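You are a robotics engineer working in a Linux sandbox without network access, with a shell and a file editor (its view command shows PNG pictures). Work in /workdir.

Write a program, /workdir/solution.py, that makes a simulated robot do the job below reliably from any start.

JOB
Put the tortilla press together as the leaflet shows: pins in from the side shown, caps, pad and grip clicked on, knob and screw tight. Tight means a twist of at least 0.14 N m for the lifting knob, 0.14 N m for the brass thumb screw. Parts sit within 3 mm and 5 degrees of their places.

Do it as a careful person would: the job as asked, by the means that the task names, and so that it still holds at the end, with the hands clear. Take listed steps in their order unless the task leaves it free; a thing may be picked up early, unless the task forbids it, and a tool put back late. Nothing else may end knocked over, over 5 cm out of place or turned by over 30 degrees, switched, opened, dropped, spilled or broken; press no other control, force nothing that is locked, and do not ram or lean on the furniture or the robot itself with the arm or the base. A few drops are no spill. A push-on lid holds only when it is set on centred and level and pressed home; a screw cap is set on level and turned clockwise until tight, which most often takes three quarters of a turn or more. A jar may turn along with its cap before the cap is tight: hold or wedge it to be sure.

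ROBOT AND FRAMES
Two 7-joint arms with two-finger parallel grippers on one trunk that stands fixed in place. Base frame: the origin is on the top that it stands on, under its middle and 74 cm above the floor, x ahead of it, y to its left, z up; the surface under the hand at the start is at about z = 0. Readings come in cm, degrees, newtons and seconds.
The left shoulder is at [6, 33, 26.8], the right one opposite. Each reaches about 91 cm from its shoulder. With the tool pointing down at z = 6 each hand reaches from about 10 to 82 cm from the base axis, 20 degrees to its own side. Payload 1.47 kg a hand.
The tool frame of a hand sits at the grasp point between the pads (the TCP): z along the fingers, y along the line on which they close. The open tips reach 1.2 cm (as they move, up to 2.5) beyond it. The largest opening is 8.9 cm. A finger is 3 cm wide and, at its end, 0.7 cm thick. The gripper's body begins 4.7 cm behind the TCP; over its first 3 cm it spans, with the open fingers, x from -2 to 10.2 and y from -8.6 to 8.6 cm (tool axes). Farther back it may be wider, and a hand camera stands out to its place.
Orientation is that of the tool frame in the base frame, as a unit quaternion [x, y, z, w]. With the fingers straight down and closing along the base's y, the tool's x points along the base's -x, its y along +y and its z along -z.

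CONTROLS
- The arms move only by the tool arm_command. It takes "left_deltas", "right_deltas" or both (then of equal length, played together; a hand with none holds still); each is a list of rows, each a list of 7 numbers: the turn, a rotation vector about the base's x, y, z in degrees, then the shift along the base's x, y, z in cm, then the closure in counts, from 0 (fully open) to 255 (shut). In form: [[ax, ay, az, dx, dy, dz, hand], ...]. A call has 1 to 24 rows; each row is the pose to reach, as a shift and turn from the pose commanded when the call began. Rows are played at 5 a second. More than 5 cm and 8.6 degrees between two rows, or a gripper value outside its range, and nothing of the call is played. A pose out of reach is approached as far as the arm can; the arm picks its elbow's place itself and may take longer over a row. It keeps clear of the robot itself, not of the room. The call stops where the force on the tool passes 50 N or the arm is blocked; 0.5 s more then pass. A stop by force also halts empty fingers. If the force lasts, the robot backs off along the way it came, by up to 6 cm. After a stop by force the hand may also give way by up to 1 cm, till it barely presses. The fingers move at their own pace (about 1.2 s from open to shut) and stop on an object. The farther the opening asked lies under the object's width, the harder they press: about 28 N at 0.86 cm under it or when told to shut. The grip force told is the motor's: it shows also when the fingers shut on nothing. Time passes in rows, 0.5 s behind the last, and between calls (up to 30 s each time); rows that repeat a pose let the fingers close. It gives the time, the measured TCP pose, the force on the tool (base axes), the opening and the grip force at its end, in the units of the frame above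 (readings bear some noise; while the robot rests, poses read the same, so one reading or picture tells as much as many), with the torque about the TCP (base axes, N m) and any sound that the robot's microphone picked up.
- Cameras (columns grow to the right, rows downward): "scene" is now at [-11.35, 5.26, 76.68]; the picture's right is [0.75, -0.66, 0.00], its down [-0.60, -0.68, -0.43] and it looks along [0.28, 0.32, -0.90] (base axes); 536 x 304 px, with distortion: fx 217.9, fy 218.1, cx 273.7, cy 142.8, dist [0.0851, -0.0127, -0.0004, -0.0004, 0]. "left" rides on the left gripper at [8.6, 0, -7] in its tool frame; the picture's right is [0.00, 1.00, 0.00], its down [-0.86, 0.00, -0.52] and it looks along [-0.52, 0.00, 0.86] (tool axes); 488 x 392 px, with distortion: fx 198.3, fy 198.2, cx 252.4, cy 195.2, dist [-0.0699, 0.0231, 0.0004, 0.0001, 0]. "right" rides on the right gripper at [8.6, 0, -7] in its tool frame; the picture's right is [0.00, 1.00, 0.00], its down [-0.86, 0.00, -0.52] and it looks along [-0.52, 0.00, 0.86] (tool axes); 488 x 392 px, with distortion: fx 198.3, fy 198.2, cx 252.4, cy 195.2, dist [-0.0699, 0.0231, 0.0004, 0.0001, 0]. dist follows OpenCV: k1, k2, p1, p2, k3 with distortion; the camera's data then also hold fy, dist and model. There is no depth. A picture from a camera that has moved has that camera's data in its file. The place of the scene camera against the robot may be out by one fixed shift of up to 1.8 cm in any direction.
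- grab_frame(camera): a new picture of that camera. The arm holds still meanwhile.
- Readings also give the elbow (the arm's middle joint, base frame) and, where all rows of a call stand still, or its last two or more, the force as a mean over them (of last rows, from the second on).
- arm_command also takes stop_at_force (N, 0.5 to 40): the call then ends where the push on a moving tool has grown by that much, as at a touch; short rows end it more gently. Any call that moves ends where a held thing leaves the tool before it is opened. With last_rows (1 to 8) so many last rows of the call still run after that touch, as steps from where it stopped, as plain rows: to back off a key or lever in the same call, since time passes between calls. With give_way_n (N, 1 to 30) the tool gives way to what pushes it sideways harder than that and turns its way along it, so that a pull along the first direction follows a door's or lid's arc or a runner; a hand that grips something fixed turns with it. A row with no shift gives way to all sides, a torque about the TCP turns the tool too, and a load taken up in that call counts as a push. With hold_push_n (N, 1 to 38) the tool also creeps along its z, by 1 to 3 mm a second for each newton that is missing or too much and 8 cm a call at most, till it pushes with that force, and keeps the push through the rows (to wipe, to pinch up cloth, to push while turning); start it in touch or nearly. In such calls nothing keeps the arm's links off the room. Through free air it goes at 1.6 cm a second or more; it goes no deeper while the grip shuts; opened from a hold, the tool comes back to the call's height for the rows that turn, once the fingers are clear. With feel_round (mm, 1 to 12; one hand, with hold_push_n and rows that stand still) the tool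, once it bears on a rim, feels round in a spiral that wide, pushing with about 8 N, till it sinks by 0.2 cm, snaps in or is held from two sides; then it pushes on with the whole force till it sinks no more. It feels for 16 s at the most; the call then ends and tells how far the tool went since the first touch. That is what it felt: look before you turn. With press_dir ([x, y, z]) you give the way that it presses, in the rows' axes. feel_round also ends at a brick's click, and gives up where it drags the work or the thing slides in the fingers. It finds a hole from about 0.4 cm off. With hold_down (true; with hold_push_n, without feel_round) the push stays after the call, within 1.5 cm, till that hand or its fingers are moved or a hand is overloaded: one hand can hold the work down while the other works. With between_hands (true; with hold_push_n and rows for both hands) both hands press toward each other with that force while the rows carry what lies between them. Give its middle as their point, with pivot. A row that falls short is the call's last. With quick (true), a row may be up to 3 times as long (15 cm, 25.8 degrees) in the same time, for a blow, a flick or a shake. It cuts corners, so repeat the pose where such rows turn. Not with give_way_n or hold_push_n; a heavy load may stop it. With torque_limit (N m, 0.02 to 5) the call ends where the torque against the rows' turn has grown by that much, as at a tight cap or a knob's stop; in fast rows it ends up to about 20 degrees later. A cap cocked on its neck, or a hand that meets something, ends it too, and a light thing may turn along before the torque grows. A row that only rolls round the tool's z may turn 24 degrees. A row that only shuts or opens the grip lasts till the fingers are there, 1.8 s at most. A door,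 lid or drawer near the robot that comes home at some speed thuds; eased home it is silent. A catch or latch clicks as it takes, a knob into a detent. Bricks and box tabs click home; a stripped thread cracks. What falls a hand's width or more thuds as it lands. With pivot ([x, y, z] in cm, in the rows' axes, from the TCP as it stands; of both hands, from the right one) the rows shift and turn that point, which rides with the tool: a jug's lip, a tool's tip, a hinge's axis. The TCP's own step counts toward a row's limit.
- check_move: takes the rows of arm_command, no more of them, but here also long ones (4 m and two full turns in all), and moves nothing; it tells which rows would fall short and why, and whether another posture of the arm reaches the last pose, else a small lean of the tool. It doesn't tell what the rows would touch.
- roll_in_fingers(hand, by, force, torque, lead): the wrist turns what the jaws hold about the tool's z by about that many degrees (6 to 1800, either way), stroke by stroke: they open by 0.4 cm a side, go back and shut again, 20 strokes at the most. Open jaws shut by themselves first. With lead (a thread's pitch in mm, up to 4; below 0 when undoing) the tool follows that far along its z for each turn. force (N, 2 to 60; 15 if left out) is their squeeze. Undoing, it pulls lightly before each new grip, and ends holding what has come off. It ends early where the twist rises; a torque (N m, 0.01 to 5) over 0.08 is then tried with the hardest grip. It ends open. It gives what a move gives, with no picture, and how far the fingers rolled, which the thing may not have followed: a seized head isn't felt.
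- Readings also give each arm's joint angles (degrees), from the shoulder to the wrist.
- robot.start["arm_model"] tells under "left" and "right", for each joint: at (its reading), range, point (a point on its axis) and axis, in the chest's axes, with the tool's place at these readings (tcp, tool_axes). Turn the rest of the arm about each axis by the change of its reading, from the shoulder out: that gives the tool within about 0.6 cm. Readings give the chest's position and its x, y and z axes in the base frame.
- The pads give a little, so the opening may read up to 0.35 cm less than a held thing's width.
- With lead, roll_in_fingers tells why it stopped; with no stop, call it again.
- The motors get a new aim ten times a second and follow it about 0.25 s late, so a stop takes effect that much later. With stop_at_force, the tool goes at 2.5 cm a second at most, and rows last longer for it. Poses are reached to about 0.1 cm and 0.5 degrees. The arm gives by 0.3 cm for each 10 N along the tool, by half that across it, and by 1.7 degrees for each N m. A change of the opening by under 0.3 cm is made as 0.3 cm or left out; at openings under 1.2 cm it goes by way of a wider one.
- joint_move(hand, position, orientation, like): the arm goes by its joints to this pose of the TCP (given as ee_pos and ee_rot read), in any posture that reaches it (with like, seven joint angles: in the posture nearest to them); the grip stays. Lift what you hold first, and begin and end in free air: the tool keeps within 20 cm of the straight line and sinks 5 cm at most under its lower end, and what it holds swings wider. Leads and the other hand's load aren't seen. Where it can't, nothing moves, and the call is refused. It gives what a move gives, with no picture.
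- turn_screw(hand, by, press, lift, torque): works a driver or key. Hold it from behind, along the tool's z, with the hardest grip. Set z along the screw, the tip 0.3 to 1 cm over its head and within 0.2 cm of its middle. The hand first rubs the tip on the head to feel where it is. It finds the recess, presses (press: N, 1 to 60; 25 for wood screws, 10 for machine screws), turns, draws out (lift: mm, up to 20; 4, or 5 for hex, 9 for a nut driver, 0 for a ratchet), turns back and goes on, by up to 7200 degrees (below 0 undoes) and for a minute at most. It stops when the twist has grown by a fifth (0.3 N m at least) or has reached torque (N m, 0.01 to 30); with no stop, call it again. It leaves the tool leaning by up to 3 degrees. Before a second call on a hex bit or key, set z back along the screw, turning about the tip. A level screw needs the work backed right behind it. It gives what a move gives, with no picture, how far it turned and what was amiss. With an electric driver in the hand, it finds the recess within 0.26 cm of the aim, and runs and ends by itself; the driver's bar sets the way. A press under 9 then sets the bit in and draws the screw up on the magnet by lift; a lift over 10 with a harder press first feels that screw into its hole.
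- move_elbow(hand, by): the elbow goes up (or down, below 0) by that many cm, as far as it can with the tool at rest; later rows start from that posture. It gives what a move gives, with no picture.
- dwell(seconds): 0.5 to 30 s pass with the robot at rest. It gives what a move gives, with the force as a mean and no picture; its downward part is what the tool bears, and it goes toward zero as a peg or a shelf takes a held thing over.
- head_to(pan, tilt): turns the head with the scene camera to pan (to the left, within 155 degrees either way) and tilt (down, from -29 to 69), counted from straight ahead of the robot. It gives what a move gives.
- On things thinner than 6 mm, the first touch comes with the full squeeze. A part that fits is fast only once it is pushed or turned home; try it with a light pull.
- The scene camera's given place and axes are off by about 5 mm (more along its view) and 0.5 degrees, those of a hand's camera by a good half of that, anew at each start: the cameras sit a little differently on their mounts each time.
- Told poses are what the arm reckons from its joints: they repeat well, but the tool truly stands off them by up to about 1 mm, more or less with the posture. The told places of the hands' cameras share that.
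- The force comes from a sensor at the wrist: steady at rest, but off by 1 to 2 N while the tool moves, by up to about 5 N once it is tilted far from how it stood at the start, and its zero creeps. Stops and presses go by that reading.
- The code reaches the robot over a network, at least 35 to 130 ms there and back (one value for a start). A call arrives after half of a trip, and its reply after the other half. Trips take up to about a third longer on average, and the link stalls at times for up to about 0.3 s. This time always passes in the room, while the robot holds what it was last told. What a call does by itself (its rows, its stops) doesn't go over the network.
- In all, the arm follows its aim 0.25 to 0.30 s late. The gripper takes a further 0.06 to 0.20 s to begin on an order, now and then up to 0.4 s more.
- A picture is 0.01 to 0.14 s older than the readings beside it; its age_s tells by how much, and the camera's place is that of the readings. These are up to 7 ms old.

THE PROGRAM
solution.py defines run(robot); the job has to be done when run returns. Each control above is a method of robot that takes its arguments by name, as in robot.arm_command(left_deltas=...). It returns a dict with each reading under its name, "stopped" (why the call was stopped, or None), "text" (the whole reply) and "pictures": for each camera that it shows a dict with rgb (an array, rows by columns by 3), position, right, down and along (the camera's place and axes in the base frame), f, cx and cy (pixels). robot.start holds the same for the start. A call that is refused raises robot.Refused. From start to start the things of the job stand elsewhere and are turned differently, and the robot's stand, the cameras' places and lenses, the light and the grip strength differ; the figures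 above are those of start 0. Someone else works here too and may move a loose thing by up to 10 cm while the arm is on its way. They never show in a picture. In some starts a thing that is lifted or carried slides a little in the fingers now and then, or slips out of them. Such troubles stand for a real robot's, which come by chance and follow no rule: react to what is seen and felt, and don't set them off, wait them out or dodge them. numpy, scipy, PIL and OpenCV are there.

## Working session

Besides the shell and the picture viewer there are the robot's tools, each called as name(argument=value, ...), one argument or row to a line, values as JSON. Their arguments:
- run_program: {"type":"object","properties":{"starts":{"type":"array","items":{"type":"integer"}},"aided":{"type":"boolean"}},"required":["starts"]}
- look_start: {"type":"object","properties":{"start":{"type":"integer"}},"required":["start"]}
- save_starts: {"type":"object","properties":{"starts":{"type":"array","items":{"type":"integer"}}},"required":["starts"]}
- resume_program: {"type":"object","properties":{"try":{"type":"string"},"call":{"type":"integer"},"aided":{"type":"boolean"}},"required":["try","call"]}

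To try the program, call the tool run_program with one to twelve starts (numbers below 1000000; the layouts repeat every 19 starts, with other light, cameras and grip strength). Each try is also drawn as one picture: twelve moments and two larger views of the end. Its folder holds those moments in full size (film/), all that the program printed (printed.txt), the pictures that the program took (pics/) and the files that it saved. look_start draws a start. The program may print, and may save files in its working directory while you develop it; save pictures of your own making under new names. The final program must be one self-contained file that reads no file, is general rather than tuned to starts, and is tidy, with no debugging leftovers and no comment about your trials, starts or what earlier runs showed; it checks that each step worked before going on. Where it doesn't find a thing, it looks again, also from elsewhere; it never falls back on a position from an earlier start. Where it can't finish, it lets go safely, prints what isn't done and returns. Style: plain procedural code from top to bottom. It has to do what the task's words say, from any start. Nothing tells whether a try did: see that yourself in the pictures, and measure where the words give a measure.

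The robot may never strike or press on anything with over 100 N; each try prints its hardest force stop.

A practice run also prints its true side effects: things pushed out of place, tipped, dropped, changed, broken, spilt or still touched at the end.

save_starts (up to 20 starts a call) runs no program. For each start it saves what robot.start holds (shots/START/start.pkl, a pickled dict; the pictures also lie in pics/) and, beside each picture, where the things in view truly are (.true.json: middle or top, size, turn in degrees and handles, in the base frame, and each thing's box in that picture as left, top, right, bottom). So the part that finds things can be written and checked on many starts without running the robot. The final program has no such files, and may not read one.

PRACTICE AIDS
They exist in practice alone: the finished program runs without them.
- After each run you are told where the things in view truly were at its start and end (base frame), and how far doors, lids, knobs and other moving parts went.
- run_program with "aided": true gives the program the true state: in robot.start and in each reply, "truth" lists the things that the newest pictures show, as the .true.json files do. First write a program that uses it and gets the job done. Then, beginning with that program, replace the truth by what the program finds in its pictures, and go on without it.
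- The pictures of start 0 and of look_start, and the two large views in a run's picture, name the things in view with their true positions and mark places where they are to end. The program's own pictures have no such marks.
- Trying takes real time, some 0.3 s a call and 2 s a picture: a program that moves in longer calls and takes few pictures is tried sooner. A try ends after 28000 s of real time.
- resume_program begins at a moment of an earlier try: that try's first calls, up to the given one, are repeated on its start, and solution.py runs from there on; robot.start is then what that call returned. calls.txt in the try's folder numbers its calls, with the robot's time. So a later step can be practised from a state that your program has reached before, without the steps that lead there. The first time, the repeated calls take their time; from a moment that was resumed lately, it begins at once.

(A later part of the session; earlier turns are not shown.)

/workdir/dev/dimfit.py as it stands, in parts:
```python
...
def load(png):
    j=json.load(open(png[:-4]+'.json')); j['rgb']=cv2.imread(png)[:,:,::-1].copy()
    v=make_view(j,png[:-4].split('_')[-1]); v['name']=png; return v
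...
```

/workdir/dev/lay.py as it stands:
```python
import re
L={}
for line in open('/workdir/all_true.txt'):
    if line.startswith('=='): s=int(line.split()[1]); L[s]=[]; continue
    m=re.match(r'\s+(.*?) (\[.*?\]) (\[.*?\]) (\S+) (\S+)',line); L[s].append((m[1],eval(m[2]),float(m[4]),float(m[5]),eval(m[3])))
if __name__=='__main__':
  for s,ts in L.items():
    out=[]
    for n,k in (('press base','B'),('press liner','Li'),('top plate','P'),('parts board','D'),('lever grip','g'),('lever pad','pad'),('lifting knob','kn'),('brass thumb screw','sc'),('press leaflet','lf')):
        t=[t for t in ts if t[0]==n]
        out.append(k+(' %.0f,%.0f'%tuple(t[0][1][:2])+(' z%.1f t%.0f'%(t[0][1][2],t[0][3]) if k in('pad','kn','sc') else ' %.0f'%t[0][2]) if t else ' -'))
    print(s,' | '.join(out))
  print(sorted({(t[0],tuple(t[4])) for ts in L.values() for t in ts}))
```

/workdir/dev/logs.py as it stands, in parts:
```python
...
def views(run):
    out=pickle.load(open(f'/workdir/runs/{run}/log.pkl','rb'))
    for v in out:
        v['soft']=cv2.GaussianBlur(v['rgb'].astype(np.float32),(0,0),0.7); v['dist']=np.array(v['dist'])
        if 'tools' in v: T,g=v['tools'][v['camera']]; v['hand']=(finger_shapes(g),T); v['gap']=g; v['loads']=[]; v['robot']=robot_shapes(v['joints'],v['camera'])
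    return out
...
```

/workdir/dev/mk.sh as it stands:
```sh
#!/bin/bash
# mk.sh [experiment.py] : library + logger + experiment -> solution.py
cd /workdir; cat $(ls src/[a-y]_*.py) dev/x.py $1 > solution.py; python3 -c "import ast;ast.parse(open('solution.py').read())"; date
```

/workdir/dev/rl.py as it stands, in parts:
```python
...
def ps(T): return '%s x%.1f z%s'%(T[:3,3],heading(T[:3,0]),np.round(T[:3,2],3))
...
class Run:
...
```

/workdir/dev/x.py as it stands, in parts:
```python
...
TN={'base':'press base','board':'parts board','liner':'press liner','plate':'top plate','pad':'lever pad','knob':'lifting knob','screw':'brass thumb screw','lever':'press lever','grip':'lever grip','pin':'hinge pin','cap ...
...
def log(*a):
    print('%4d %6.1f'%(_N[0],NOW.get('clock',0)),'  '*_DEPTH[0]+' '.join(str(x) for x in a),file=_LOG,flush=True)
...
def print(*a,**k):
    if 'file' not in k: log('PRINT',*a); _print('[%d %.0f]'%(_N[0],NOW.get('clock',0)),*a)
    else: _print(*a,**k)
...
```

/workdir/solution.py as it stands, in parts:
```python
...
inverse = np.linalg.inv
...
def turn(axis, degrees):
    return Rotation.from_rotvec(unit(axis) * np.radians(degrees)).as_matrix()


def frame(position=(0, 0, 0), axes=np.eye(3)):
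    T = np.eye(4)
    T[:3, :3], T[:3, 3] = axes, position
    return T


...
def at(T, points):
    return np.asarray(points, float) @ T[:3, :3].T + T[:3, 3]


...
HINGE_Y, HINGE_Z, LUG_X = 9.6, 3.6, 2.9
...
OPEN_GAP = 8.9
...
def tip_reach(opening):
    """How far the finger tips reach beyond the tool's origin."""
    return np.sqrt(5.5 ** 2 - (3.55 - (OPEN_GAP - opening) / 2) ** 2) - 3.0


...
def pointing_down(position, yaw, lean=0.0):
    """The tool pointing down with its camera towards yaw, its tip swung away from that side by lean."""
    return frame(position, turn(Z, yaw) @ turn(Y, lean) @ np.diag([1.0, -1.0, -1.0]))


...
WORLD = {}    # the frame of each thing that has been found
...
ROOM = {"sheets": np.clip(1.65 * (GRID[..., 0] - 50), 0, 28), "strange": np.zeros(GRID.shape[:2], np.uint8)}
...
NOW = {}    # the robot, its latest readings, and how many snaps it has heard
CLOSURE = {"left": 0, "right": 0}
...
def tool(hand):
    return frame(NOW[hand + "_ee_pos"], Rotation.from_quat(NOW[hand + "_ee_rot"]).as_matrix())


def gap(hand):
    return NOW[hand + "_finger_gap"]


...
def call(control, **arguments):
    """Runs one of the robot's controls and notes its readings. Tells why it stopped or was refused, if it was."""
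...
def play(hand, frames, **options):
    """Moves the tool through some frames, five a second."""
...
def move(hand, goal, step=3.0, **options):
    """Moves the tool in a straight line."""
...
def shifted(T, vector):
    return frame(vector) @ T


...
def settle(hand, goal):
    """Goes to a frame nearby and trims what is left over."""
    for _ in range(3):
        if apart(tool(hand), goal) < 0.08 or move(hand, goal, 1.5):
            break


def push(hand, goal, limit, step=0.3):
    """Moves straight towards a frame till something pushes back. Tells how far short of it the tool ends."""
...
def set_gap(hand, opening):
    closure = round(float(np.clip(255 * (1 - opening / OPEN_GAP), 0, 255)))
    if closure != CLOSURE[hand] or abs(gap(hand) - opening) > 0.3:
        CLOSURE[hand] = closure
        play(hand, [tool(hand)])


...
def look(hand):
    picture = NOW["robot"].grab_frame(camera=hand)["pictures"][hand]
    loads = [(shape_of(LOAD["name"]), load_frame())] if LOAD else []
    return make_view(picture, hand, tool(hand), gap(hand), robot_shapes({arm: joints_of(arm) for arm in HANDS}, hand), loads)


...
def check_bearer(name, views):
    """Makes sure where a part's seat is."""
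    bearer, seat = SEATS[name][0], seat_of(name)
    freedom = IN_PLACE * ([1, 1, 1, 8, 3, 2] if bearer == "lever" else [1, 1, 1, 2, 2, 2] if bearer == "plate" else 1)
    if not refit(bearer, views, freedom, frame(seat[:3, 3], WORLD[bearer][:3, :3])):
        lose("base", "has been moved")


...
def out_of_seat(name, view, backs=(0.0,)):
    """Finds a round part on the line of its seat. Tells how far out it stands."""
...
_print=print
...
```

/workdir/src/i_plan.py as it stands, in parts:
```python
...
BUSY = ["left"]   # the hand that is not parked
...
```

```bash
cd /workdir; for s in 0 1 4 5 6 7 9 11; do echo "=== $s"; awk '/out_of_seat (back|front) cap/{p=1; print; next} p&&/== work_on|PRINT|LOSE/{p=0} p{print}' runs/027_start$s/log.txt | sed -E 's/  +/ /g; s/stopped in row ([0-9]+) \([a-z]+ hand\): the force on the tool changed.*  ?t=/STOP\1 t=/; s/\[ /[/g' | cut -c1-130; done
```

```text
=== 0
 123 194.6 out_of_seat back cap 0.11
 125 196.2 . arm_c l [45.74, 36.11, 4.97] F [-0.1 -1.2 0.9] gap 8.88 STOP15 t=200.0
 126 200.0 . arm_c l [45.73, 36.09, 4.95] F [0. -1.3 0.6] gap 8.88 STOP4 t=201.3
 126 201.3 push left 0.44 lim 6 at [45.73 36.09 4.95]
 127 201.3 . arm_c l [46.07, 36.27, 4.84] F [-8.7 -3.1 20.1] gap 8.96 t=203.5
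 128 203.5 . arm_c l [46.05, 35.89, 5.29] F [-7.7 -9.4 18.8] gap 7.88 ['heard: snap'] t=210.1
 363 830.6 out_of_seat front cap 0.05
 366 837.1 push left 0.39 lim 6 at [26.73 36.55 4.91]
 367 837.1 . arm_c r [26.77, 36.94, 4.73] F [-5.1 -13.2 21.3] gap 9.0 t=839.3
 368 839.3 . arm_c r [26.82, 36.78, 4.93] F [-5. -14.5 20.9] gap 8.56 t=845.9
 369 845.9 . arm_c r [26.74, 36.54, 5.32] F [-0.1 0.2 0. ] gap 8.84 ['heard: snap'] t=848.4
=== 1
 128 207.0 out_of_seat back cap 0.07
 130 208.6 . arm_c r [43.57, 26.62, 4.87] F [-0.8 -0.1 4.1] gap 8.93 t=212.4
 130 212.4 push left 0.35 lim 6 at [43.57 26.62 4.87]
 131 212.4 . arm_c r [43.6, 26.97, 4.73] F [-8.5 -10. 21.4] gap 8.99 t=214.6
 132 214.6 . arm_c r [43.75, 26.62, 5.12] F [-7.9 -13.1 20.5] gap 8.16 t=221.2
 140 234.9 out_of_seat back cap -0.08
 144 238.5 . arm_c r [43.8, 26.69, 5.11] F [-0.2 -1. 1.6] gap 8.67 STOP16 t=242.4
 145 242.4 . arm_c r [43.78, 26.77, 5.02] F [0.4 0.6 6.3] gap 8.77 t=244.0
 145 244.0 push left 0.52 lim 6 at [43.78 26.77 5.02]
 146 244.0 . arm_c r [43.84, 27.12, 4.71] F [-8.2 -12.7 27.1] gap 8.99 t=246.2
 147 246.2 . arm_c r [43.86, 27.06, 4.79] F [-7.4 -11.6 26.7] gap 8.9 t=252.8
 154 266.2 out_of_seat back cap 0.04
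 157 269.1 . arm_c r [43.71, 27.15, 4.9] F [-0.7 0.3 4.9] gap 8.93 t=272.7
 157 272.7 push left 0.40 lim 6 at [43.71 27.15 4.9 ]
 158 272.7 . arm_c r [43.76, 27.49, 4.62] F [-12.5 -17.6 31.6] gap 9.02 t=274.9
 159 274.9 . arm_c r [43.78, 27.51, 4.63] F [-12. -16.9 31.6] gap 9.02 t=281.6
 165 292.4 out_of_seat back cap -0.07
 168 295.2 . arm_c r [44.1, 27.52, 4.92] F [-0.9 0.4 4.5] gap 8.93 t=299.0
 168 299.0 push left 0.41 lim 6 at [44.1 27.52 4.92]
 169 299.0 . arm_c r [44.17, 27.91, 4.64] F [-12.9 -21.5 33.6] gap 9.02 t=301.2
 170 301.2 . arm_c r [44.21, 27.99, 4.66] F [-11.5 -20.1 33.6] gap 9.02 t=307.9
 176 319.2 out_of_seat back cap -0.10
 178 324.9 push left 0.37 lim 6 at [44.2 27.87 4.91]
 179 324.9 . arm_c r [44.18, 28.34, 4.6] F [-14. -20.8 34.9] gap 9.02 t=327.1
 180 327.1 . arm_c r [44.22, 28.38, 4.61] F [-12.8 -19.4 32.7] gap 8.99 t=333.7
 396 697.3 out_of_seat back cap 0.03
 400 700.9 . arm_c l [44.81, 28.38, 5.01] F [-1. -0.2 2. ] gap 8.9 STOP14 t=704.4
 401 704.4 . arm_c l [44.76, 28.41, 5.02] F [-0.5 0. 1.8] gap 8.9 STOP4 t=705.7
 401 705.7 push left 0.46 lim 6 at [44.76 28.41 5.02]
 402 705.7 . arm_c l [44.79, 28.82, 4.62] F [-14.2 3.1 36.5] gap 9.02 t=707.9
 403 707.9 . arm_c l [44.89, 28.57, 4.93] F [-11.8 -2. 34.7] gap 8.48 t=714.5
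 404 714.5 . arm_c l [44.84, 28.79, 4.65] F [-10.5 2.3 30.9] gap 9.02 t=715.6
=== 4
 146 248.9 out_of_seat back cap 0.13
 148 250.5 . arm_c r [28.87, 29.98, 4.98] F [-0.6 -0.2 1.4] gap 8.88 STOP16 t=254.4
 149 254.4 . arm_c r [28.87, 29.98, 4.98] F [-0.6 -0.7 1.2] gap 8.88 STOP4 t=255.8
 149 255.8 push left 0.42 lim 6 at [28.87 29.98 4.98]
 150 255.8 . arm_c r [28.88, 29.98, 4.83] F [-2.1 -5.2 23. ] gap 8.93 t=258.1
 151 258.1 . arm_c r [28.93, 30.13, 5.36] F [-0.2 0.7 21.5] gap 7.84 ['heard: snap'] t=264.7
 375 890.9 out_of_seat front cap -0.04
 378 893.6 . arm_c l [47.81, 26.79, 5.0] F [-0.4 0.7 2. ] gap 8.88 STOP15 t=897.1
 379 897.1 . arm_c l [47.88, 26.7, 4.98] F [-0.5 0.6 1.9] gap 8.88 STOP4 t=898.5
 379 898.5 push left 0.44 lim 6 at [47.88 26.7 4.98]
 380 898.5 . arm_c l [47.93, 26.39, 4.75] F [-8.4 0.1 21.6] gap 8.99 t=900.7
 381 900.7 . arm_c l [48.32, 26.83, 5.35] F [-2.3 5. 20.2] gap 7.71 ['heard: snap'] t=907.3
=== 5
 119 194.5 out_of_seat back cap -0.05
 121 196.3 . arm_c l [34.68, 37.43, 4.87] F [0.3 -1. 4.8] gap 8.93 t=199.9
 121 199.9 push left 0.35 lim 6 at [34.68 37.43 4.87]
 122 199.9 . arm_c l [35.0, 37.46, 4.61] F [-6. -1.6 22.5] gap 9.02 t=202.1
 123 202.1 . arm_c l [34.72, 37.45, 5.01] F [-8.7 -3.6 19.7] gap 8.29 ['heard: snap'] t=208.7
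 522 1092.6 out_of_seat front cap 0.02
 524 1094.5 . arm_c l [33.84, 56.94, 4.9] F [-0.4 -1.3 5.3] gap 8.93 t=1098.1
 524 1098.1 push left 0.37 lim 6 at [33.84 56.94 4.9 ]
 525 1098.1 . arm_c l [34.19, 57.0, 4.65] F [-4.1 -5.6 22.9] gap 9.02 t=1100.3
 526 1100.3 . arm_c l [33.86, 57.04, 5.09] F [-9.6 -5.5 20.7] gap 8.13 ['heard: snap'] t=1106.9
=== 6
 114 188.0 out_of_seat back cap 0.16
 116 189.6 . arm_c l [44.07, 28.79, 4.96] F [-0.6 -0.1 1.1] gap 8.88 STOP16 t=193.4
 117 193.4 . arm_c l [44.07, 28.88, 4.97] F [-0.3 -0.5 1.4] gap 8.88 STOP4 t=194.7
 117 194.7 push left 0.43 lim 6 at [44.07 28.88 4.97]
 118 194.7 . arm_c l [44.2, 29.05, 4.75] F [-7.1 1.4 21.8] gap 8.97 t=196.9
 119 196.9 . arm_c l [44.43, 28.67, 5.33] F [-4. -3.9 19.5] gap 7.68 ['heard: snap'] t=203.5
 366 864.4 out_of_seat front cap 0.06
 370 871.8 push left 0.31 lim 6 at [24.84 30.11 4.82]
 371 871.8 . arm_c r [24.9, 30.48, 4.62] F [-1.9 -9.7 21.4] gap 9.03 t=874.0
 372 874.0 . arm_c r [24.89, 30.21, 4.96] F [-2.9 -14.2 19.4] gap 8.37 ['heard: snap'] t=880.6
=== 7
 130 217.6 out_of_seat back cap 0.05
 132 219.2 . arm_c l [27.83, 39.51, 5.03] F [-0.8 -0.4 2.1] gap 8.88 STOP14 t=222.6
 133 222.6 . arm_c l [27.78, 39.58, 5.0] F [-0.7 0. 1.4] gap 8.88 STOP4 t=224.0
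 133 224.0 push left 0.44 lim 6 at [27.78 39.58 5. ]
 134 224.0 . arm_c l [27.89, 39.39, 4.79] F [-5.8 -6. 23. ] gap 8.97 t=226.2
 135 226.2 . arm_c l [28.05, 39.67, 5.33] F [-2.8 1.2 21. ] gap 7.8 ['heard: snap'] t=232.8
 318 788.4 out_of_seat front cap 0.04
 321 791.0 . arm_c l [47.03, 37.7, 5.01] F [-0.6 0.3 1.5] gap 8.88 STOP14 t=794.5
 322 794.5 . arm_c l [47.01, 37.65, 5.02] F [-0.3 0.5 1.8] gap 8.88 STOP5 t=796.1
 322 796.1 push left 0.46 lim 6 at [47.01 37.65 5.02]
 323 796.1 . arm_c l [47.15, 37.34, 4.76] F [-9.1 -1.9 22.5] gap 8.99 t=798.3
 324 798.3 . arm_c l [47.37, 37.8, 5.33] F [-3.8 4.6 21.3] gap 7.75 ['heard: snap'] t=804.9
=== 9
 163 255.1 out_of_seat back cap 0.10
 165 256.7 . arm_c l [42.38, 9.13, 4.97] F [0. -0.3 1.8] gap 8.88 STOP15 t=260.3
 166 260.3 . arm_c l [42.39, 9.13, 4.96] F [0. -0.6 1.4] gap 8.88 STOP4 t=261.6
 166 261.6 push left 0.40 lim 6 at [42.39 9.13 4.96]
 167 261.6 . arm_c l [42.45, 9.36, 4.68] F [-7.7 5.2 22.8] gap 8.95 t=263.8
 168 263.8 . arm_c l [42.56, 8.92, 5.23] F [-4.5 -1.4 20.8] gap 7.85 ['heard: snap'] t=270.4
 384 855.4 out_of_seat front cap 0.08
 386 857.0 . arm_c l [23.28, 10.5, 4.97] F [-0.6 -0.3 1.4] gap 8.88 STOP14 t=860.4
 387 860.4 . arm_c l [23.31, 10.49, 4.95] F [-0.7 -0.2 2.1] gap 8.88 STOP3 t=861.6
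 387 861.6 push left 0.40 lim 6 at [23.31 10.49 4.95]
 388 861.6 . arm_c l [23.36, 10.63, 4.73] F [-2.9 5.5 23.3] gap 8.95 t=863.8
 389 863.8 . arm_c l [23.37, 10.47, 5.03] F [-3. 2.8 22.3] gap 8.35 t=870.4
=== 11
 173 274.5 out_of_seat back cap 0.10
 175 279.7 push left 0.33 lim 6 at [40.36 14.99 4.86]
 176 279.7 . arm_c r [40.46, 15.38, 4.68] F [-5.3 -6.1 20.8] gap 8.99 t=281.9
 177 281.9 . arm_c r [40.44, 15.11, 5.04] F [-6.4 -9.4 21. ] gap 8.31 ['heard: snap'] t=288.5
 471 1061.2 out_of_seat front cap 0.07
 475 1064.8 . arm_c r [21.62, 18.79, 4.89] F [1.4 -0.5 4.1] gap 8.93 t=1068.4
 475 1068.4 push left 0.37 lim 6 at [21.62 18.79 4.89]
 476 1068.4 . arm_c r [21.66, 19.15, 4.71] F [-1.2 -8.1 21.5] gap 8.99 t=1070.6
 477 1070.6 . arm_c r [21.66, 18.9, 5.05] F [-2.4 -11.5 20.2] gap 8.4 ['heard: snap'] t=1077.2
```

```bash
cd /workdir; cat > /tmp/a.py <<'E'
import pickle,glob,numpy as np
for s in (0,1,4,5,6,7,9,11):
    d=pickle.load(open('runs/027_start%d/log.pkl'%s,'rb'))
    out=[]
    for c,n,st in d['states']:
        L=st['LOAD']
        if L: out.append('%s:%s %.0f'%(L['name'][-5:],L['hand'][0],st['NOW'][L['hand']+'_gripper_force']))
    print(s,' '.join(out[:12]))
print(d['states'][20][2]['NOW']['text'])
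E
python3 /tmp/a.py; ls runs/027_start1; sed -n 120,136p runs/027_start1/calls.txt | cut -c1-220; python3 dev/lay.py | head -60
```

```text
0 liner:l 28 plate:l 28 k pin:l 28 k cap:l 28 pad:l 28 knob:l 28 knob:l 28 screw:l 28 lever:l 28 lever:l 27 lever:l 28 t pin:l 28
1 liner:l 28 plate:l 28 k pin:l 28 k cap:r 28 k cap:l 28 k cap:l 28 k cap:l 28 k cap:l 28 k cap:l 27 k cap:l 28 k cap:l 28
4 liner:l 29 plate:l 28 k pin:r 28 k cap:l 27 pad:r 28 knob:r 28 screw:l 28 lever:l 28 lever:l 28 lever:l 28 lever:l 28 t pin:l 28
5 liner:l 28 plate:l 28 k pin:l 28 k cap:l 28 pad:l 28 knob:l 28 screw:l 28 lever:l 28 t pin:l 28 t pin:l 28 t pin:l 28 t pin:l 27
6 liner:l 28 plate:l 28 k pin:l 28 k cap:l 28 pad:l 28 pad:l 28 pad:l 28 knob:l 28 screw:l 28 lever:r 28 t pin:l 28 t cap:r 28
7 liner:l 28 plate:l 28 k pin:l 28 k cap:l 28 pad:l 28 knob:l 28 screw:l 28 lever:l 28 t pin:l 28 t cap:l 28 grip:l 28
9 liner:l 26 plate:l 26 k pin:l 26 k pin:l 26 k pin:l 26 k cap:l 26 pad:l 26 knob:l 26 screw:l 26 lever:l 27 t pin:l 26 t cap:l 26
11 liner:l 28 plate:l 28 k pin:l 28 k pin:l 28 k pin:l 28 k pin:l 28 k pin:l 28 k cap:r 28 pad:r 28 knob:l 27 screw:r 28 screw:l 28
clock: 291.8
left_ee_pos: [14.01, 71.98, 35.96]
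left_ee_rot: [0.819, 0.574, 0.004, 0.002]
left_force: [-0.2, -0.1, -0.3]
left_moment: [0.01, -0.03, 0.0]
left_finger_gap: 3.43
left_gripper_force: 0.1
left_joint angles: [-34.4, -20.0, -36.0, 111.0, -11.3, 85.2, 2.2]
left_elbow: [-0.71, 32.19, 55.82]
right_ee_pos: [40.29, 14.92, 6.74]
right_ee_rot: [0.993, -0.101, 0.005, -0.053]
right_force: [0.1, -0.3, -0.2]
right_moment: [0.04, 0.03, -0.02]
right_finger_gap: 8.76
right_gripper_force: 0.0
right_joint angles: [78.8, 34.0, -28.3, 103.8, 26.7, 42.8, 47.7]
right_elbow: [12.39, -13.6, 48.49]
right joints allow a turn about the tool's z of: [140.0, -270.0]
chest position: [-0.0, -0.01, 26.8]
chest axes: [[1.0, 0.0, 0.0], [0.0, 1.0, 0.0], [0.0, 0.0, 1.0]]
head pan, tilt: [7.8, 62.3]
calls.txt
film
film.png
log.pkl
log.txt
pics
printed.txt
solution.py
120 193.7 s grab_frame
121 196.0 s arm_command
122 196.0 s grab_frame
123 199.2 s arm_command
124 200.4 s arm_command
125 201.9 s arm_command
126 205.1 s arm_command
127 207.0 s arm_command
128 207.0 s grab_frame
129 208.6 s arm_command
130 212.4 s arm_command
131 214.6 s arm_command
132 221.2 s arm_command
133 223.2 s arm_command
134 224.6 s arm_command
135 226.2 s arm_command
136 227.8 s joint_move
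0 B 36,37 -92 | Li 38,62 -91 | P 8,56 -99 | D - | g 31,15 -96 | pad 52,5 z0.7 t0 | kn 47,10 z1.5 t180 | sc 24,9 z2.1 t0 | lf 63,40 -90
1 B 30,27 -85 | Li 40,49 -92 | P 19,48 9 | D 30,3 -93 | g 35,4 -93 | pad 48,19 z0.7 t0 | kn 48,-1 z1.5 t0 | sc 28,-4 z2.1 t0 | lf 63,25 -91
2 B 27,29 102 | Li 40,52 -97 | P 15,52 141 | D 38,5 -89 | g 43,6 -89 | pad 52,-10 z0.7 t0 | kn 19,8 z1.5 t0 | sc 45,28 z1.3 t0 | lf -
3 B 32,35 -92 | Li 37,62 -12 | P 9,59 180 | D 36,13 -93 | g 42,14 -93 | pad 14,4 z0.7 t0 | kn 48,29 z1.5 t0 | sc 16,12 z1.3 t0 | lf 63,38 -90
4 B 37,28 74 | Li 45,50 90 | P 23,52 134 | D 33,4 -92 | g 38,5 -92 | pad 36,-4 z1.5 t0 | kn 12,1 z1.5 t0 | sc 51,-8 z1.3 t0 | lf -
5 B 36,48 180 | Li 43,73 -90 | P 11,64 -65 | D - | g 42,24 -87 | pad 23,45 z0.7 t0 | kn 36,19 z2.3 t0 | sc 52,17 z1.3 t0 | lf -
6 B 35,30 -93 | Li 41,54 20 | P 13,53 -100 | D 37,4 -88 | g 42,5 -88 | pad 49,18 z0.7 t180 | kn 13,10 z1.5 t0 | sc 35,4 z2.1 t0 | lf 63,27 -90
7 B 36,35 87 | Li 31,64 -176 | P 11,57 -92 | D 34,14 -90 | g 40,15 -90 | pad 54,8 z0.7 t0 | kn 8,12 z1.5 t0 | sc 17,22 z1.3 t0 | lf 61,41 -88
8 B 23,17 -108 | Li 45,38 -92 | P 24,41 -66 | D 34,-6 -90 | g 40,-5 -90 | pad 41,10 z0.7 t0 | kn 11,-0 z1.5 t0 | sc 17,-19 z1.3 t0 | lf 63,20 -90
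9 B 33,11 -94 | Li 41,30 -88 | P 22,32 8 | D 34,-16 -90 | g 40,-15 -90 | pad 40,-26 z1.5 t0 | kn 8,6 z1.5 t0 | sc 38,-3 z1.3 t0 | lf -
10 B 26,25 -92 | Li 43,49 -89 | P 20,49 -162 | D 34,4 -90 | g 40,5 -90 | pad 18,5 z0.7 t0 | kn 44,25 z1.5 t0 | sc 51,-3 z1.3 t0 | lf -
11 B 26,18 -102 | Li 41,42 -66 | P 21,40 2 | D - | g 43,-4 -85 | pad 50,-4 z1.5 t0 | kn 20,-25 z1.5 t0 | sc 43,-17 z1.2 t90 | lf 63,17 -90
12 B 17,59 169 | Li 41,76 -84 | P 19,87 110 | D - | g 40,35 -90 | pad 12,43 z0.7 t0 | kn 40,54 z1.5 t0 | sc 22,19 z1.3 t0 | lf -
13 B 32,29 -79 | Li 42,52 -107 | P 16,52 91 | D 35,5 -91 | g 40,6 -91 | pad 6,-11 z0.7 t0 | kn 13,0 z1.5 t0 | sc 50,7 z1.3 t0 | lf 63,28 -90
14 B 20,59 -74 | Li 43,83 -99 | P 15,84 125 | D - | g 41,36 -86 | pad 9,18 z0.7 t0 | kn 40,67 z1.5 t0 | sc 17,30 z1.3 t0 | lf -
15 B 30,38 -90 | Li 42,64 92 | P 13,57 -88 | D - | g 34,15 -90 | pad 48,19 z0.7 t0 | kn 49,13 z1.5 t0 | sc 51,1 z1.3 t0 | lf -
16 B 31,28 -79 | Li 31,51 178 | P 9,50 -101 | D 34,5 -89 | g 39,6 -89 | pad 38,-2 z1.5 t0 | kn 11,16 z1.5 t0 | sc 44,-5 z2.1 t0 | lf 61,31 -89
17 B 24,48 -104 | Li 43,71 -97 | P 21,73 12 | D - | g 41,25 -94 | pad 15,30 z0.7 t0 | kn 7,17 z1.5 t0 | sc 50,21 z0.9 t57 | lf -
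18 B 34,29 -78 | Li 41,54 -90 | P - | D 37,4 -88 | g 42,5 -88 | pad 4,6 z0.7 t0 | kn 45,-4 z2.3 t0 | sc 18,10 z1.3 t0 | lf 63,28 -90
[('brass thumb screw', (2.5, 2.5, 2.6)), ('cheese cube', (2.0, 2.0, 2.0)), ('hinge pin', (1.6, 1.6, 9.1)), ('lever grip', (2.2, 2.2, 7.8)), ('lever pad', (2.4, 2.4, 1.4)), ('lifting knob', (2.8, 2.8, 2.9)), ('long tasting plate', (11.5, 20.0, 0.7)), ('parts board', (21.0, 28.0, 5.2)), ('pin cap', (1.6, 1.6, 1.8)), ('press base', (15.6, 22.8, 4.8)), ('press leaflet', (42.0, 19.3, 26.5)), ('press lever', (3.6, 5.1, 20.8)), ('press liner', (17.0, 14.0, 2.4)), ('rubber pad', (13.0, 13.0, 0.2)), ('sausage slice', (3.0, 3.0, 1.6)), ('skewer leaflet', (42.0, 19.3, 26.5)), ('skewer stand', (24.0, 8.0, 3.0)), ('top plate', (15.6, 18.6, 3.1))]
```

```bash
cd /workdir; cat > dev/emb.py <<'E'
"""emb.py run call experiment.py : builds solution.py that restores the logged state at that call (a view's call or a work_on call) and runs exp(robot)"""
import sys,base64,zlib,subprocess
exec(open('/workdir/dev/rl.py').read())
R=Run(sys.argv[1]); call=int(sys.argv[2])
cands=[(c,0,v['state']) for c,v in R.views.items() if c<=call]+[(c,1,st) for c,n,st in R.states if c<=call]
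c,_,st=sorted(cands,key=lambda x:x[:2])[-1]
st=copy.deepcopy(st); st['MOUNT']=R.mount
st['NOW']={k:v for k,v in st['NOW'].items() if k in ('snaps','surveys','troubles','slid')}
room={k:(v.astype(np.float16) if v.dtype.kind=='f' else v) for k,v in R.room.items()}
blob=base64.b64encode(zlib.compress(pickle.dumps((st,room),2))).decode()
open('/tmp/exp.py','w').write('''
import base64,zlib
_BLOB=%r
def _run(robot):
    st,room=pickle.loads(zlib.decompress(base64.b64decode(_BLOB)))
    for k,v in st.items():
        g=globals()[k]
        if isinstance(g,list): g[:]=v
        else: g.update(v)
    ROOM.update({k:(v.astype(np.float32) if v.dtype.kind=='f' else v) for k,v in room.items()})
    NOW.update(robot.start,robot=robot)
    if 'left_ee_pos' not in NOW or 'right_ee_pos' not in NOW: call('dwell',seconds=0.5)
    _N[0]=%d
    exp(robot)
'''%(blob,call)+open(sys.argv[3]).read())
print('state of call',c); subprocess.call(['/workdir/dev/mk.sh','/tmp/exp.py'])
E
cat > dev/e20.py <<'E'
def rep(h,tag):
    B=WORLD['base']; Rb=B[:3,:3]; T=inverse(B)@tool(h); g=gap(h); s=np.sign(T[0,1])
    a=at(T,(0,-s*g/2,tip_reach(min(g,8.9)))); b=at(T,(0,s*g/2,tip_reach(min(g,8.9))))
    _print('%-14s A %s B %s gap %.2f F %s M %s G %.1f snaps %d t %.1f'%(tag,a,b,g,Rb.T@NOW[h+'_force'],Rb.T@NOW[h+'_moment'],NOW[h+'_gripper_force'],NOW['snaps'],NOW['clock']))
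def exp(robot):
    h='right'; B=WORLD['base']; ex=B[:3,0]
    def pose(ax,az,tilt): return B@frame((ax,HINGE_Y,az),turn(Y,tilt))@frame(X*OPEN_GAP/2)@pointing_down((0,0,0),90)@frame(-Z*tip_reach(OPEN_GAP))
    _print(ps(tool(h)),ps(pose(-3.8,5,-5)))
    for N in (10,20):
        settle(h,pose(-4.0,5.0,-6)); rep(h,'above')
        push(h,pose(-4.0,3.9,-6),3,0.1); rep(h,'touch')
        play(h,[tool(h)]*8,hold_push_n=N,press_dir=[0,0,-1]); rep(h,'press %d'%N)
        for k in range(6):
            play(h,[shifted(tool(h),ex*0.15)]*4,hold_push_n=N,press_dir=[0,0,-1]); rep(h,' slide+')
        move(h,shifted(tool(h),1.2*Z))
    for N in (10,15,20,25):
        settle(h,pose(-4.4,5.0,-6))
        push(h,pose(-4.4,3.9,-6),3,0.1)
        play(h,[tool(h)]*8,hold_push_n=N,press_dir=[0,0,-1]); rep(h,'press %d'%N)
        CLOSURE[h]=40
        play(h,[tool(h)]*6,hold_push_n=N,press_dir=[0,0,-1]); rep(h,' close')
        move(h,shifted(tool(h),1.2*Z)); set_gap(h,8.9)
    N=15
    settle(h,pose(-3.8,5.0,-6))
    push(h,pose(-3.8,3.9,-6),3,0.1)
    play(h,[tool(h)]*8,hold_push_n=N,press_dir=[0,0,-1]); rep(h,'press %d'%N)
    for k in range(5):
        play(h,[shifted(tool(h),-ex*0.15)]*4,hold_push_n=N,press_dir=[0,0,-1]); rep(h,' slide-')
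    move(h,shifted(tool(h),4*Z)); v=look(h); check_bearer('back pin',[v]); _print(out_of_seat('back pin',v,(0,.8)))
E
python3 dev/emb.py 027_start1 128 dev/e20.py
```

```text
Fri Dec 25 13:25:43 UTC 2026
state of call 128
```

resume_program(
  try="027_start1",
  call=128,
  aided=true,
)

```text
start 1: the program ran to its end; ended at 312 s after 69 calls; force stops 0; side effects: press pin1 is still touched; picture: runs/028_start1/film.png
truly, at the start (base frame, cm): press base middle [30.2, 26.7, 2.4], turned -85.0 degrees; press liner middle [40.3, 49.4, 1.2], turned -92.0 degrees; top plate middle [19.4, 47.5, 1.6], turned 9.0 degrees; press lever middle [28.8, 10.9, 3.3], turned -93.0 degrees; hinge pin middle [18.1, 2.2, 2.1], turned 177.0 degrees; hinge pin middle [23.1, 1.9, 2.1], turned 177.0 degrees; pin cap middle [17.7, -4.9, 1.6], turned 177.0 degrees; pin cap middle [22.7, -5.2, 1.6], turned 177.0 degrees; lever pad middle [47.5, 19.0, 0.7], turned -90.0 degrees; lifting knob middle [48.2, -0.8, 1.5], turned 64.0 degrees; brass thumb screw middle [28.3, -4.5, 2.1], turned 139.0 degrees; lever grip middle [35.3, 3.8, 1.9], turned -93.0 degrees; press leaflet middle [62.8, 25.3, 13.3], turned -91.0 degrees; rubber pad middle [23.8, 50.5, 0.1], turned -85.0 degrees; sausage slice middle [42.0, -12.7, 1.5], turned -82.0 degrees; parts board middle [29.6, 3.3, 2.6], turned -93.0 degrees
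truly, at the end (base frame, cm): press base middle [34.3, 26.5, 2.4], turned -85.0 degrees; press liner middle [34.5, 25.0, 3.4], turned -85.0 degrees; top plate middle [35.8, 26.7, 4.0], turned -85.0 degrees; press lever middle [28.8, 10.9, 3.3], turned -93.0 degrees; hinge pin middle [18.1, 2.2, 2.1], turned 177.0 degrees; hinge pin middle [43.6, 30.3, 3.5], turned -167.0 degrees; pin cap middle [17.7, -4.9, 1.6], turned 177.0 degrees; pin cap middle [44.1, 21.4, 0.9], turned 108.0 degrees; lever pad middle [47.5, 19.0, 0.7], turned -90.0 degrees; lifting knob middle [48.2, -0.8, 1.5], turned 64.0 degrees; brass thumb screw middle [28.3, -4.5, 2.1], turned 139.0 degrees; lever grip middle [35.4, 3.8, 1.9], turned -93.0 degrees; press leaflet middle [62.8, 25.3, 13.3], turned -91.0 degrees; parts board middle [29.6, 3.3, 2.6], turned -93.0 degrees; rubber pad middle [23.8, 50.5, 0.1], turned -85.0 degrees; long tasting plate middle [35.5, -15.5, 0.4], turned -90.0 degrees
01  0.55 -0.01] G 6.1 snaps 0 t 249.4
press 15       A [-4.44  9.21  3.94] B [4.5  9.24 4.57] gap 8.96 F [-3.45 -2.93 14.  ] M [0.09 0.42 0.09] G 0.0 snaps 0 t 259.0
 close         A [-3.8   9.29  3.74] B [4.12 9.29 4.4 ] gap 7.94 F [-6.14 -0.3  15.  ] M [0.04 0.05 0.04] G 8.7 snaps 0 t 265.6
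press 20       A [-5.11  9.31  3.77] B [3.78 9.36 4.17] gap 8.90 F [-5.51 -3.56 16.8 ] M [0.1  0.65 0.1 ] G 0.0 snaps 0 t 275.3
 close         A [-4.14  9.45  3.43] B [3.81 9.44 3.98] gap 7.97 F [-4.53 -0.13 20.5 ] M [ 0.12 -0.14 -0.07] G 14.1 snaps 0 t 277.8
press 25       A [-5.5   9.34  3.69] B [3.33 9.39 3.98] gap 8.83 F [-2.32 -7.44 23.8 ] M [0.08 0.75 0.06] G 0.1 snaps 0 t 288.6
 close         A [-4.17  9.48  3.21] B [3.55 9.46 3.72] gap 7.74 F [-0.18 -2.19 25.4 ] M [ 0.09 -0.26 -0.03] G 13.1 snaps 0 t 291.6
press 15       A [-4.55  9.35  3.36] B [4.36 9.39 3.97] gap 8.93 F [-4.99 -3.3  13.3 ] M [0.1  0.45 0.09] G 0.0 snaps 0 t 303.9
 slide-        A [-4.66  9.37  3.3 ] B [4.22 9.41 3.89] gap 8.90 F [-4.37 -3.15 13.7 ] M [0.09 0.55 0.11] G 0.0 snaps 0 t 305.3
 slide-        A [-4.78  9.37  3.25] B [4.1  9.4  3.83] gap 8.90 F [-5.11 -2.39 14.3 ] M [0.09 0.5  0.13] G 0.1 snaps 0 t 306.7
 slide-        A [-4.78  9.36  3.2 ] B [4.03 9.39 3.77] gap 8.83 F [-4.61 -1.13 14.6 ] M [0.09 0.57 0.1 ] G 0.1 snaps 0 t 308.1
 slide-        A [-4.82  9.37  3.18] B [3.99 9.39 3.73] gap 8.83 F [-4.93 -0.2  14.7 ] M [0.07 0.54 0.08] G 0.1 snaps 0 t 309.5
 slide-        A [-4.82  9.39  3.17] B [3.99 9.38 3.74] gap 8.83 F [-5.05  0.82 14.9 ] M [0.1  0.53 0.04] G 0.0 snaps 0 t 310.9
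[197 312] Traceback (most recent call last):
  File "solution.py", line 1836, in run
    try: _run(_Spy(robot))
         ~~~~^^^^^^^^^^^^^
  File "solution.py", line 1855, in _run
    exp(robot)
    ~~~^^^^^^^
  File "solution.py", line 1884, in exp
    move(h,shifted(tool(h),4*Z)); v=look(h); check_bearer('back pin',[v]); _print(out_of_seat('back pin',v,(0,.8)))
                                                                                  ~~~~~~~~~~~^^^^^^^^^^^^^^^^^^^^^
  File "solution.py", line 1787, in g
    try: r=f(*a,**k)
           ~^^^^^^^^
  File "solution.py", line 1558, in out_of_seat
    lose(name, "is not on its seat")
    ~~~~^^^^^^^^^^^^^^^^^^^^^^^^^^^^
  File "solution.py", line 1787, in g
    try: r=f(*a,**k)
           ~^^^^^^^^
  File "solution.py", line 1101, in lose
    raise Trouble("the %s %s" % (name, why))
<run_path>.Trouble: the back pin is not on its seat

[197 312] cpu 1
```

```bash
cd /workdir; cat runs/028_start1/printed.txt | head -34
```

```text
[43.71 26.44 10.12] x5.1 z[-0.01  0.11 -0.99] [43.69 26.8   6.58] x4.7 z[ 0.01 -0.09 -1.  ]
above          A [-3.76  9.51  5.5 ] B [5.11 9.5  6.23] gap 8.90 F [ 0.4  -0.03 -0.1 ] M [ 0.    0.03 -0.01] G 0.2 snaps 0 t 210.1
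touch          A [-3.66  9.44  4.69] B [5.2  9.44 5.51] gap 8.90 F [0.12 0.19 0.3 ] M [-0.02  0.02  0.  ] G 0.1 snaps 0 t 212.5
press 10       A [-4.23  9.41  4.06] B [4.74 9.45 4.68] gap 8.99 F [-2.94 -0.36  8.4 ] M [0.05 0.42 0.  ] G 3.1 snaps 0 t 214.7
 slide+        A [-4.2   9.39  4.11] B [4.78 9.43 4.69] gap 8.99 F [-3.63 -0.2   9.8 ] M [0.05 0.54 0.  ] G 2.5 snaps 0 t 216.1
 slide+        A [-4.16  9.4   4.14] B [4.81 9.42 4.7 ] gap 8.99 F [-4.06 -0.57 10.3 ] M [0.03 0.52 0.  ] G 2.8 snaps 0 t 217.6
 slide+        A [-3.95  9.41  4.2 ] B [5.03 9.42 4.76] gap 8.99 F [-4.13 -0.16 10.6 ] M [ 0.05  0.52 -0.01] G 2.1 snaps 0 t 219.0
 slide+        A [-3.71  9.41  4.31] B [5.21 9.45 4.85] gap 8.93 F [-4.19  0.24 10.7 ] M [0.03 0.46 0.  ] G 1.2 snaps 0 t 220.4
 slide+        A [-3.59  9.39  4.35] B [5.32 9.43 4.89] gap 8.93 F [-4.28 -0.85 10.6 ] M [0.08 0.53 0.02] G 1.0 snaps 0 t 221.8
 slide+        A [-3.42  9.38  4.35] B [5.49 9.41 4.89] gap 8.93 F [-3.7 -1.1 10. ] M [0.07 0.48 0.02] G 1.2 snaps 0 t 223.2
above          A [-3.29  9.39  4.7 ] B [5.56 9.38 5.61] gap 8.90 F [-0.26 -0.68  0.2 ] M [ 0.1  -0.04  0.01] G 0.1 snaps 0 t 226.7
touch          A [-3.52  9.33  4.37] B [5.34 9.35 5.24] gap 8.90 F [ 0.27 -0.42  0.9 ] M [0.03 0.07 0.01] G 0.1 snaps 0 t 228.7
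press 20       A [-4.51  9.36  3.88] B [4.4  9.49 4.44] gap 8.93 F [-1.85 -5.47 18.9 ] M [0.02 0.54 0.2 ] G 0.0 snaps 0 t 230.9
 slide+        A [-4.51  9.36  3.89] B [4.4  9.49 4.41] gap 8.93 F [-2.35 -5.43 20.1 ] M [0.07 0.59 0.19] G 0.0 snaps 0 t 232.4
 slide+        A [-4.44  9.36  3.94] B [4.48 9.46 4.42] gap 8.93 F [-5.47 -3.06 19.9 ] M [0.04 0.68 0.14] G 0.1 snaps 0 t 233.8
 slide+        A [-4.41  9.35  3.96] B [4.54 9.46 4.43] gap 8.96 F [-5.54 -3.96 19.8 ] M [0.04 0.75 0.12] G 0.5 snaps 0 t 235.2
 slide+        A [-4.25  9.36  4.  ] B [4.7  9.47 4.44] gap 8.96 F [-5.83 -3.84 20.9 ] M [0.02 0.73 0.12] G 1.2 snaps 0 t 236.6
 slide+        A [-4.15  9.37  4.03] B [4.83 9.48 4.47] gap 8.99 F [-6.09 -3.31 19.7 ] M [0.06 0.78 0.12] G 1.9 snaps 0 t 238.0
 slide+        A [-4.03  9.36  4.07] B [4.98 9.47 4.47] gap 9.02 F [-8.48 -1.91 18.7 ] M [0.01 0.83 0.08] G 3.0 snaps 0 t 239.4
press 10       A [-3.76  9.37  4.21] B [5.16 9.37 5.04] gap 8.96 F [-3.84 -0.39  9.8 ] M [0.01 0.49 0.  ] G 1.6 snaps 0 t 247.0
 close         A [-3.29  9.38  4.37] B [4.39 9.39 5.05] gap 7.71 F [-6.18  0.51 10.2 ] M [ 0.01  0.55 -0.01] G 6.1 snaps 0 t 249.4
press 15       A [-4.44  9.21  3.94] B [4.5  9.24 4.57] gap 8.96 F [-3.45 -2.93 14.  ] M [0.09 0.42 0.09] G 0.0 snaps 0 t 259.0
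 close         A [-3.8   9.29  3.74] B [4.12 9.29 4.4 ] gap 7.94 F [-6.14 -0.3  15.  ] M [0.04 0.05 0.04] G 8.7 snaps 0 t 265.6
press 20       A [-5.11  9.31  3.77] B [3.78 9.36 4.17] gap 8.90 F [-5.51 -3.56 16.8 ] M [0.1  0.65 0.1 ] G 0.0 snaps 0 t 275.3
 close         A [-4.14  9.45  3.43] B [3.81 9.44 3.98] gap 7.97 F [-4.53 -0.13 20.5 ] M [ 0.12 -0.14 -0.07] G 14.1 snaps 0 t 277.8
press 25       A [-5.5   9.34  3.69] B [3.33 9.39 3.98] gap 8.83 F [-2.32 -7.44 23.8 ] M [0.08 0.75 0.06] G 0.1 snaps 0 t 288.6
 close         A [-4.17  9.48  3.21] B [3.55 9.46 3.72] gap 7.74 F [-0.18 -2.19 25.4 ] M [ 0.09 -0.26 -0.03] G 13.1 snaps 0 t 291.6
press 15       A [-4.55  9.35  3.36] B [4.36 9.39 3.97] gap 8.93 F [-4.99 -3.3  13.3 ] M [0.1  0.45 0.09] G 0.0 snaps 0 t 303.9
 slide-        A [-4.66  9.37  3.3 ] B [4.22 9.41 3.89] gap 8.90 F [-4.37 -3.15 13.7 ] M [0.09 0.55 0.11] G 0.0 snaps 0 t 305.3
 slide-        A [-4.78  9.37  3.25] B [4.1  9.4  3.83] gap 8.90 F [-5.11 -2.39 14.3 ] M [0.09 0.5  0.13] G 0.1 snaps 0 t 306.7
 slide-        A [-4.78  9.36  3.2 ] B [4.03 9.39 3.77] gap 8.83 F [-4.61 -1.13 14.6 ] M [0.09 0.57 0.1 ] G 0.1 snaps 0 t 308.1
 slide-        A [-4.82  9.37  3.18] B [3.99 9.39 3.73] gap 8.83 F [-4.93 -0.2  14.7 ] M [0.07 0.54 0.08] G 0.1 snaps 0 t 309.5
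 slide-        A [-4.82  9.39  3.17] B [3.99 9.38 3.74] gap 8.83 F [-5.05  0.82 14.9 ] M [0.1  0.53 0.04] G 0.0 snaps 0 t 310.9
[197 312] Traceback (most recent call last):
```

View /workdir/runs/028_start1/film.png

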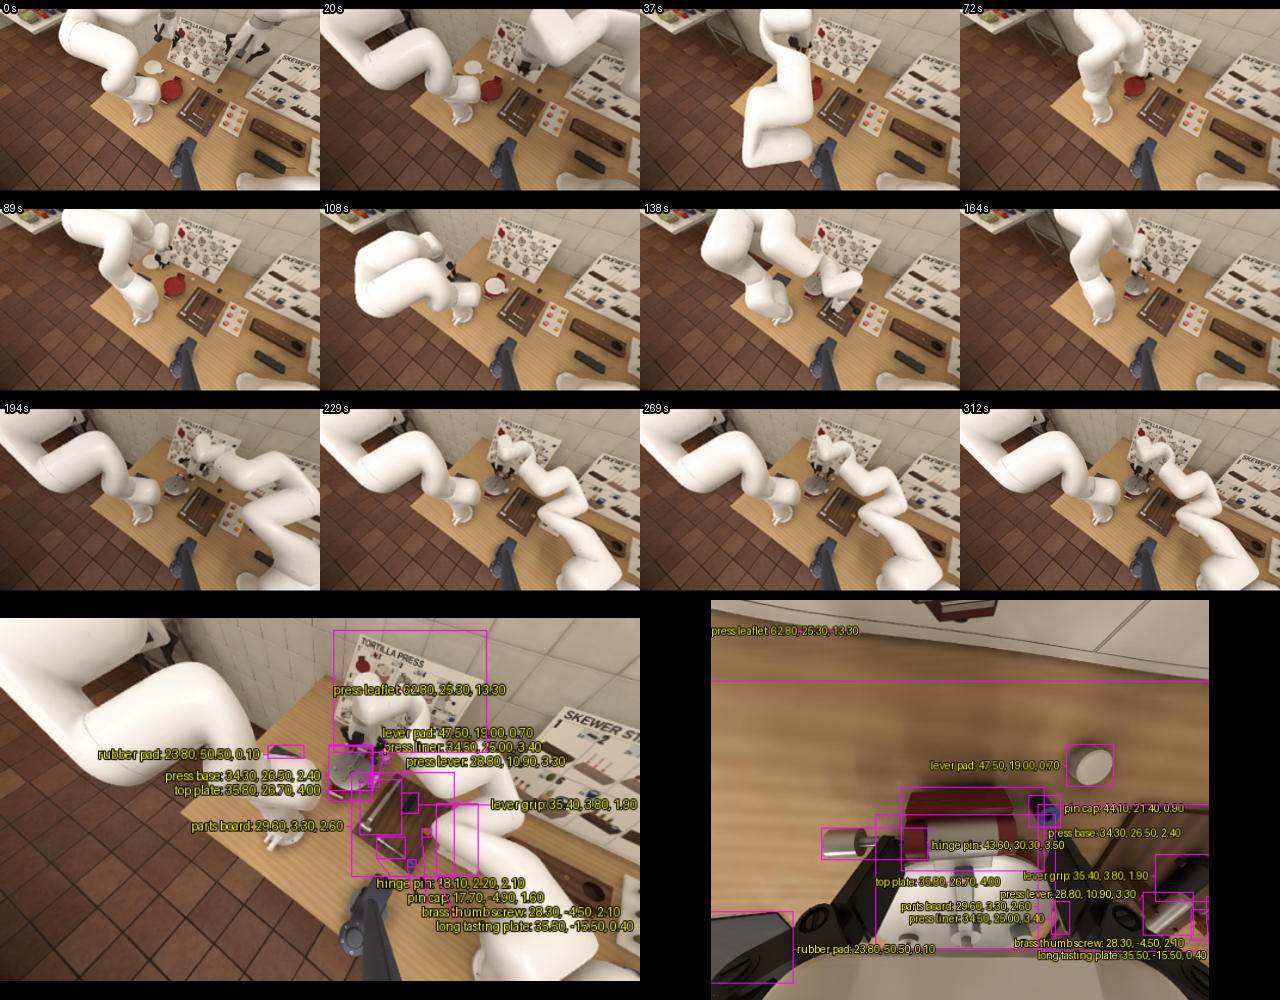

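```bash
cd /workdir; cat > dev/e21.py <<'E'
def rep(h,tag):
    B=WORLD['base']; Rb=B[:3,:3]; T=inverse(B)@tool(h); g=gap(h); s=np.sign(T[0,1])
    a=at(T,(0,-s*g/2,tip_reach(min(g,8.9)))); b=at(T,(0,s*g/2,tip_reach(min(g,8.9))))
    _print('%-9s A %s B %s gap %.2f F %s G %.1f sn %d t %.1f'%(tag,a,b,g,(Rb.T@NOW[h+'_force']).round(1),NOW[h+'_gripper_force'],NOW['snaps'],NOW['clock']))
def truth(n):
    return [np.round(at(inverse(WORLD['base']),t['centre']),2) for t in NOW['truth'] if t['name']==TN[n] and t['centre'][2]>3]
def exp(robot):
    h=BUSY[0]; B=WORLD['base']; ex=B[:3,0]; G=8.6
    y=HINGE_Y*np.sign(at(inverse(B),tool(h)[:3,3])[1]); yaw=90*np.sign((inverse(B)@tool(h))[1,0])
    def pose(ax,az,tilt): return B@frame((ax,y,az),turn(Y,tilt))@frame(X*G/2)@pointing_down((0,0,0),yaw)@frame(-Z*tip_reach(G))
    _print(truth('pin'),truth('cap'))
    set_gap(h,G)
    settle(h,pose(-3.15,5.6,3.5)); rep(h,'above')
    push(h,pose(-3.15,4.4,3.5),6,0.2); settle(h,pose(-3.15,4.4,3.5)); rep(h,'touch')
    spot=tool(h)[:3,3]+0.05*ex; zero=np.array(NOW[h+'_force'])*0
    for k in range(12):
        felt=NOW[h+'_force']-zero
        if felt[2]>25: break
        step=(spot-tool(h)[:3,3]+0.02*(felt+0.2*felt[2]*ex))*[1,1,0]-Z*0.15
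        play(h,[shifted(tool(h),step)]*2); rep(h,'press')
    CLOSURE[h]=255
    for k in range(2):
        play(h,[tool(h)]*4); rep(h,'close')
    set_gap(h,gap(h)+0.4); rep(h,'opened')
    move(h,shifted(tool(h),4*Z),1.0); v=look(h); _print(truth('pin'),truth('cap'))
E
python3 dev/emb.py 027_start1 128 dev/e21.py
```

```text
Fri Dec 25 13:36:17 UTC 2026
state of call 128
```

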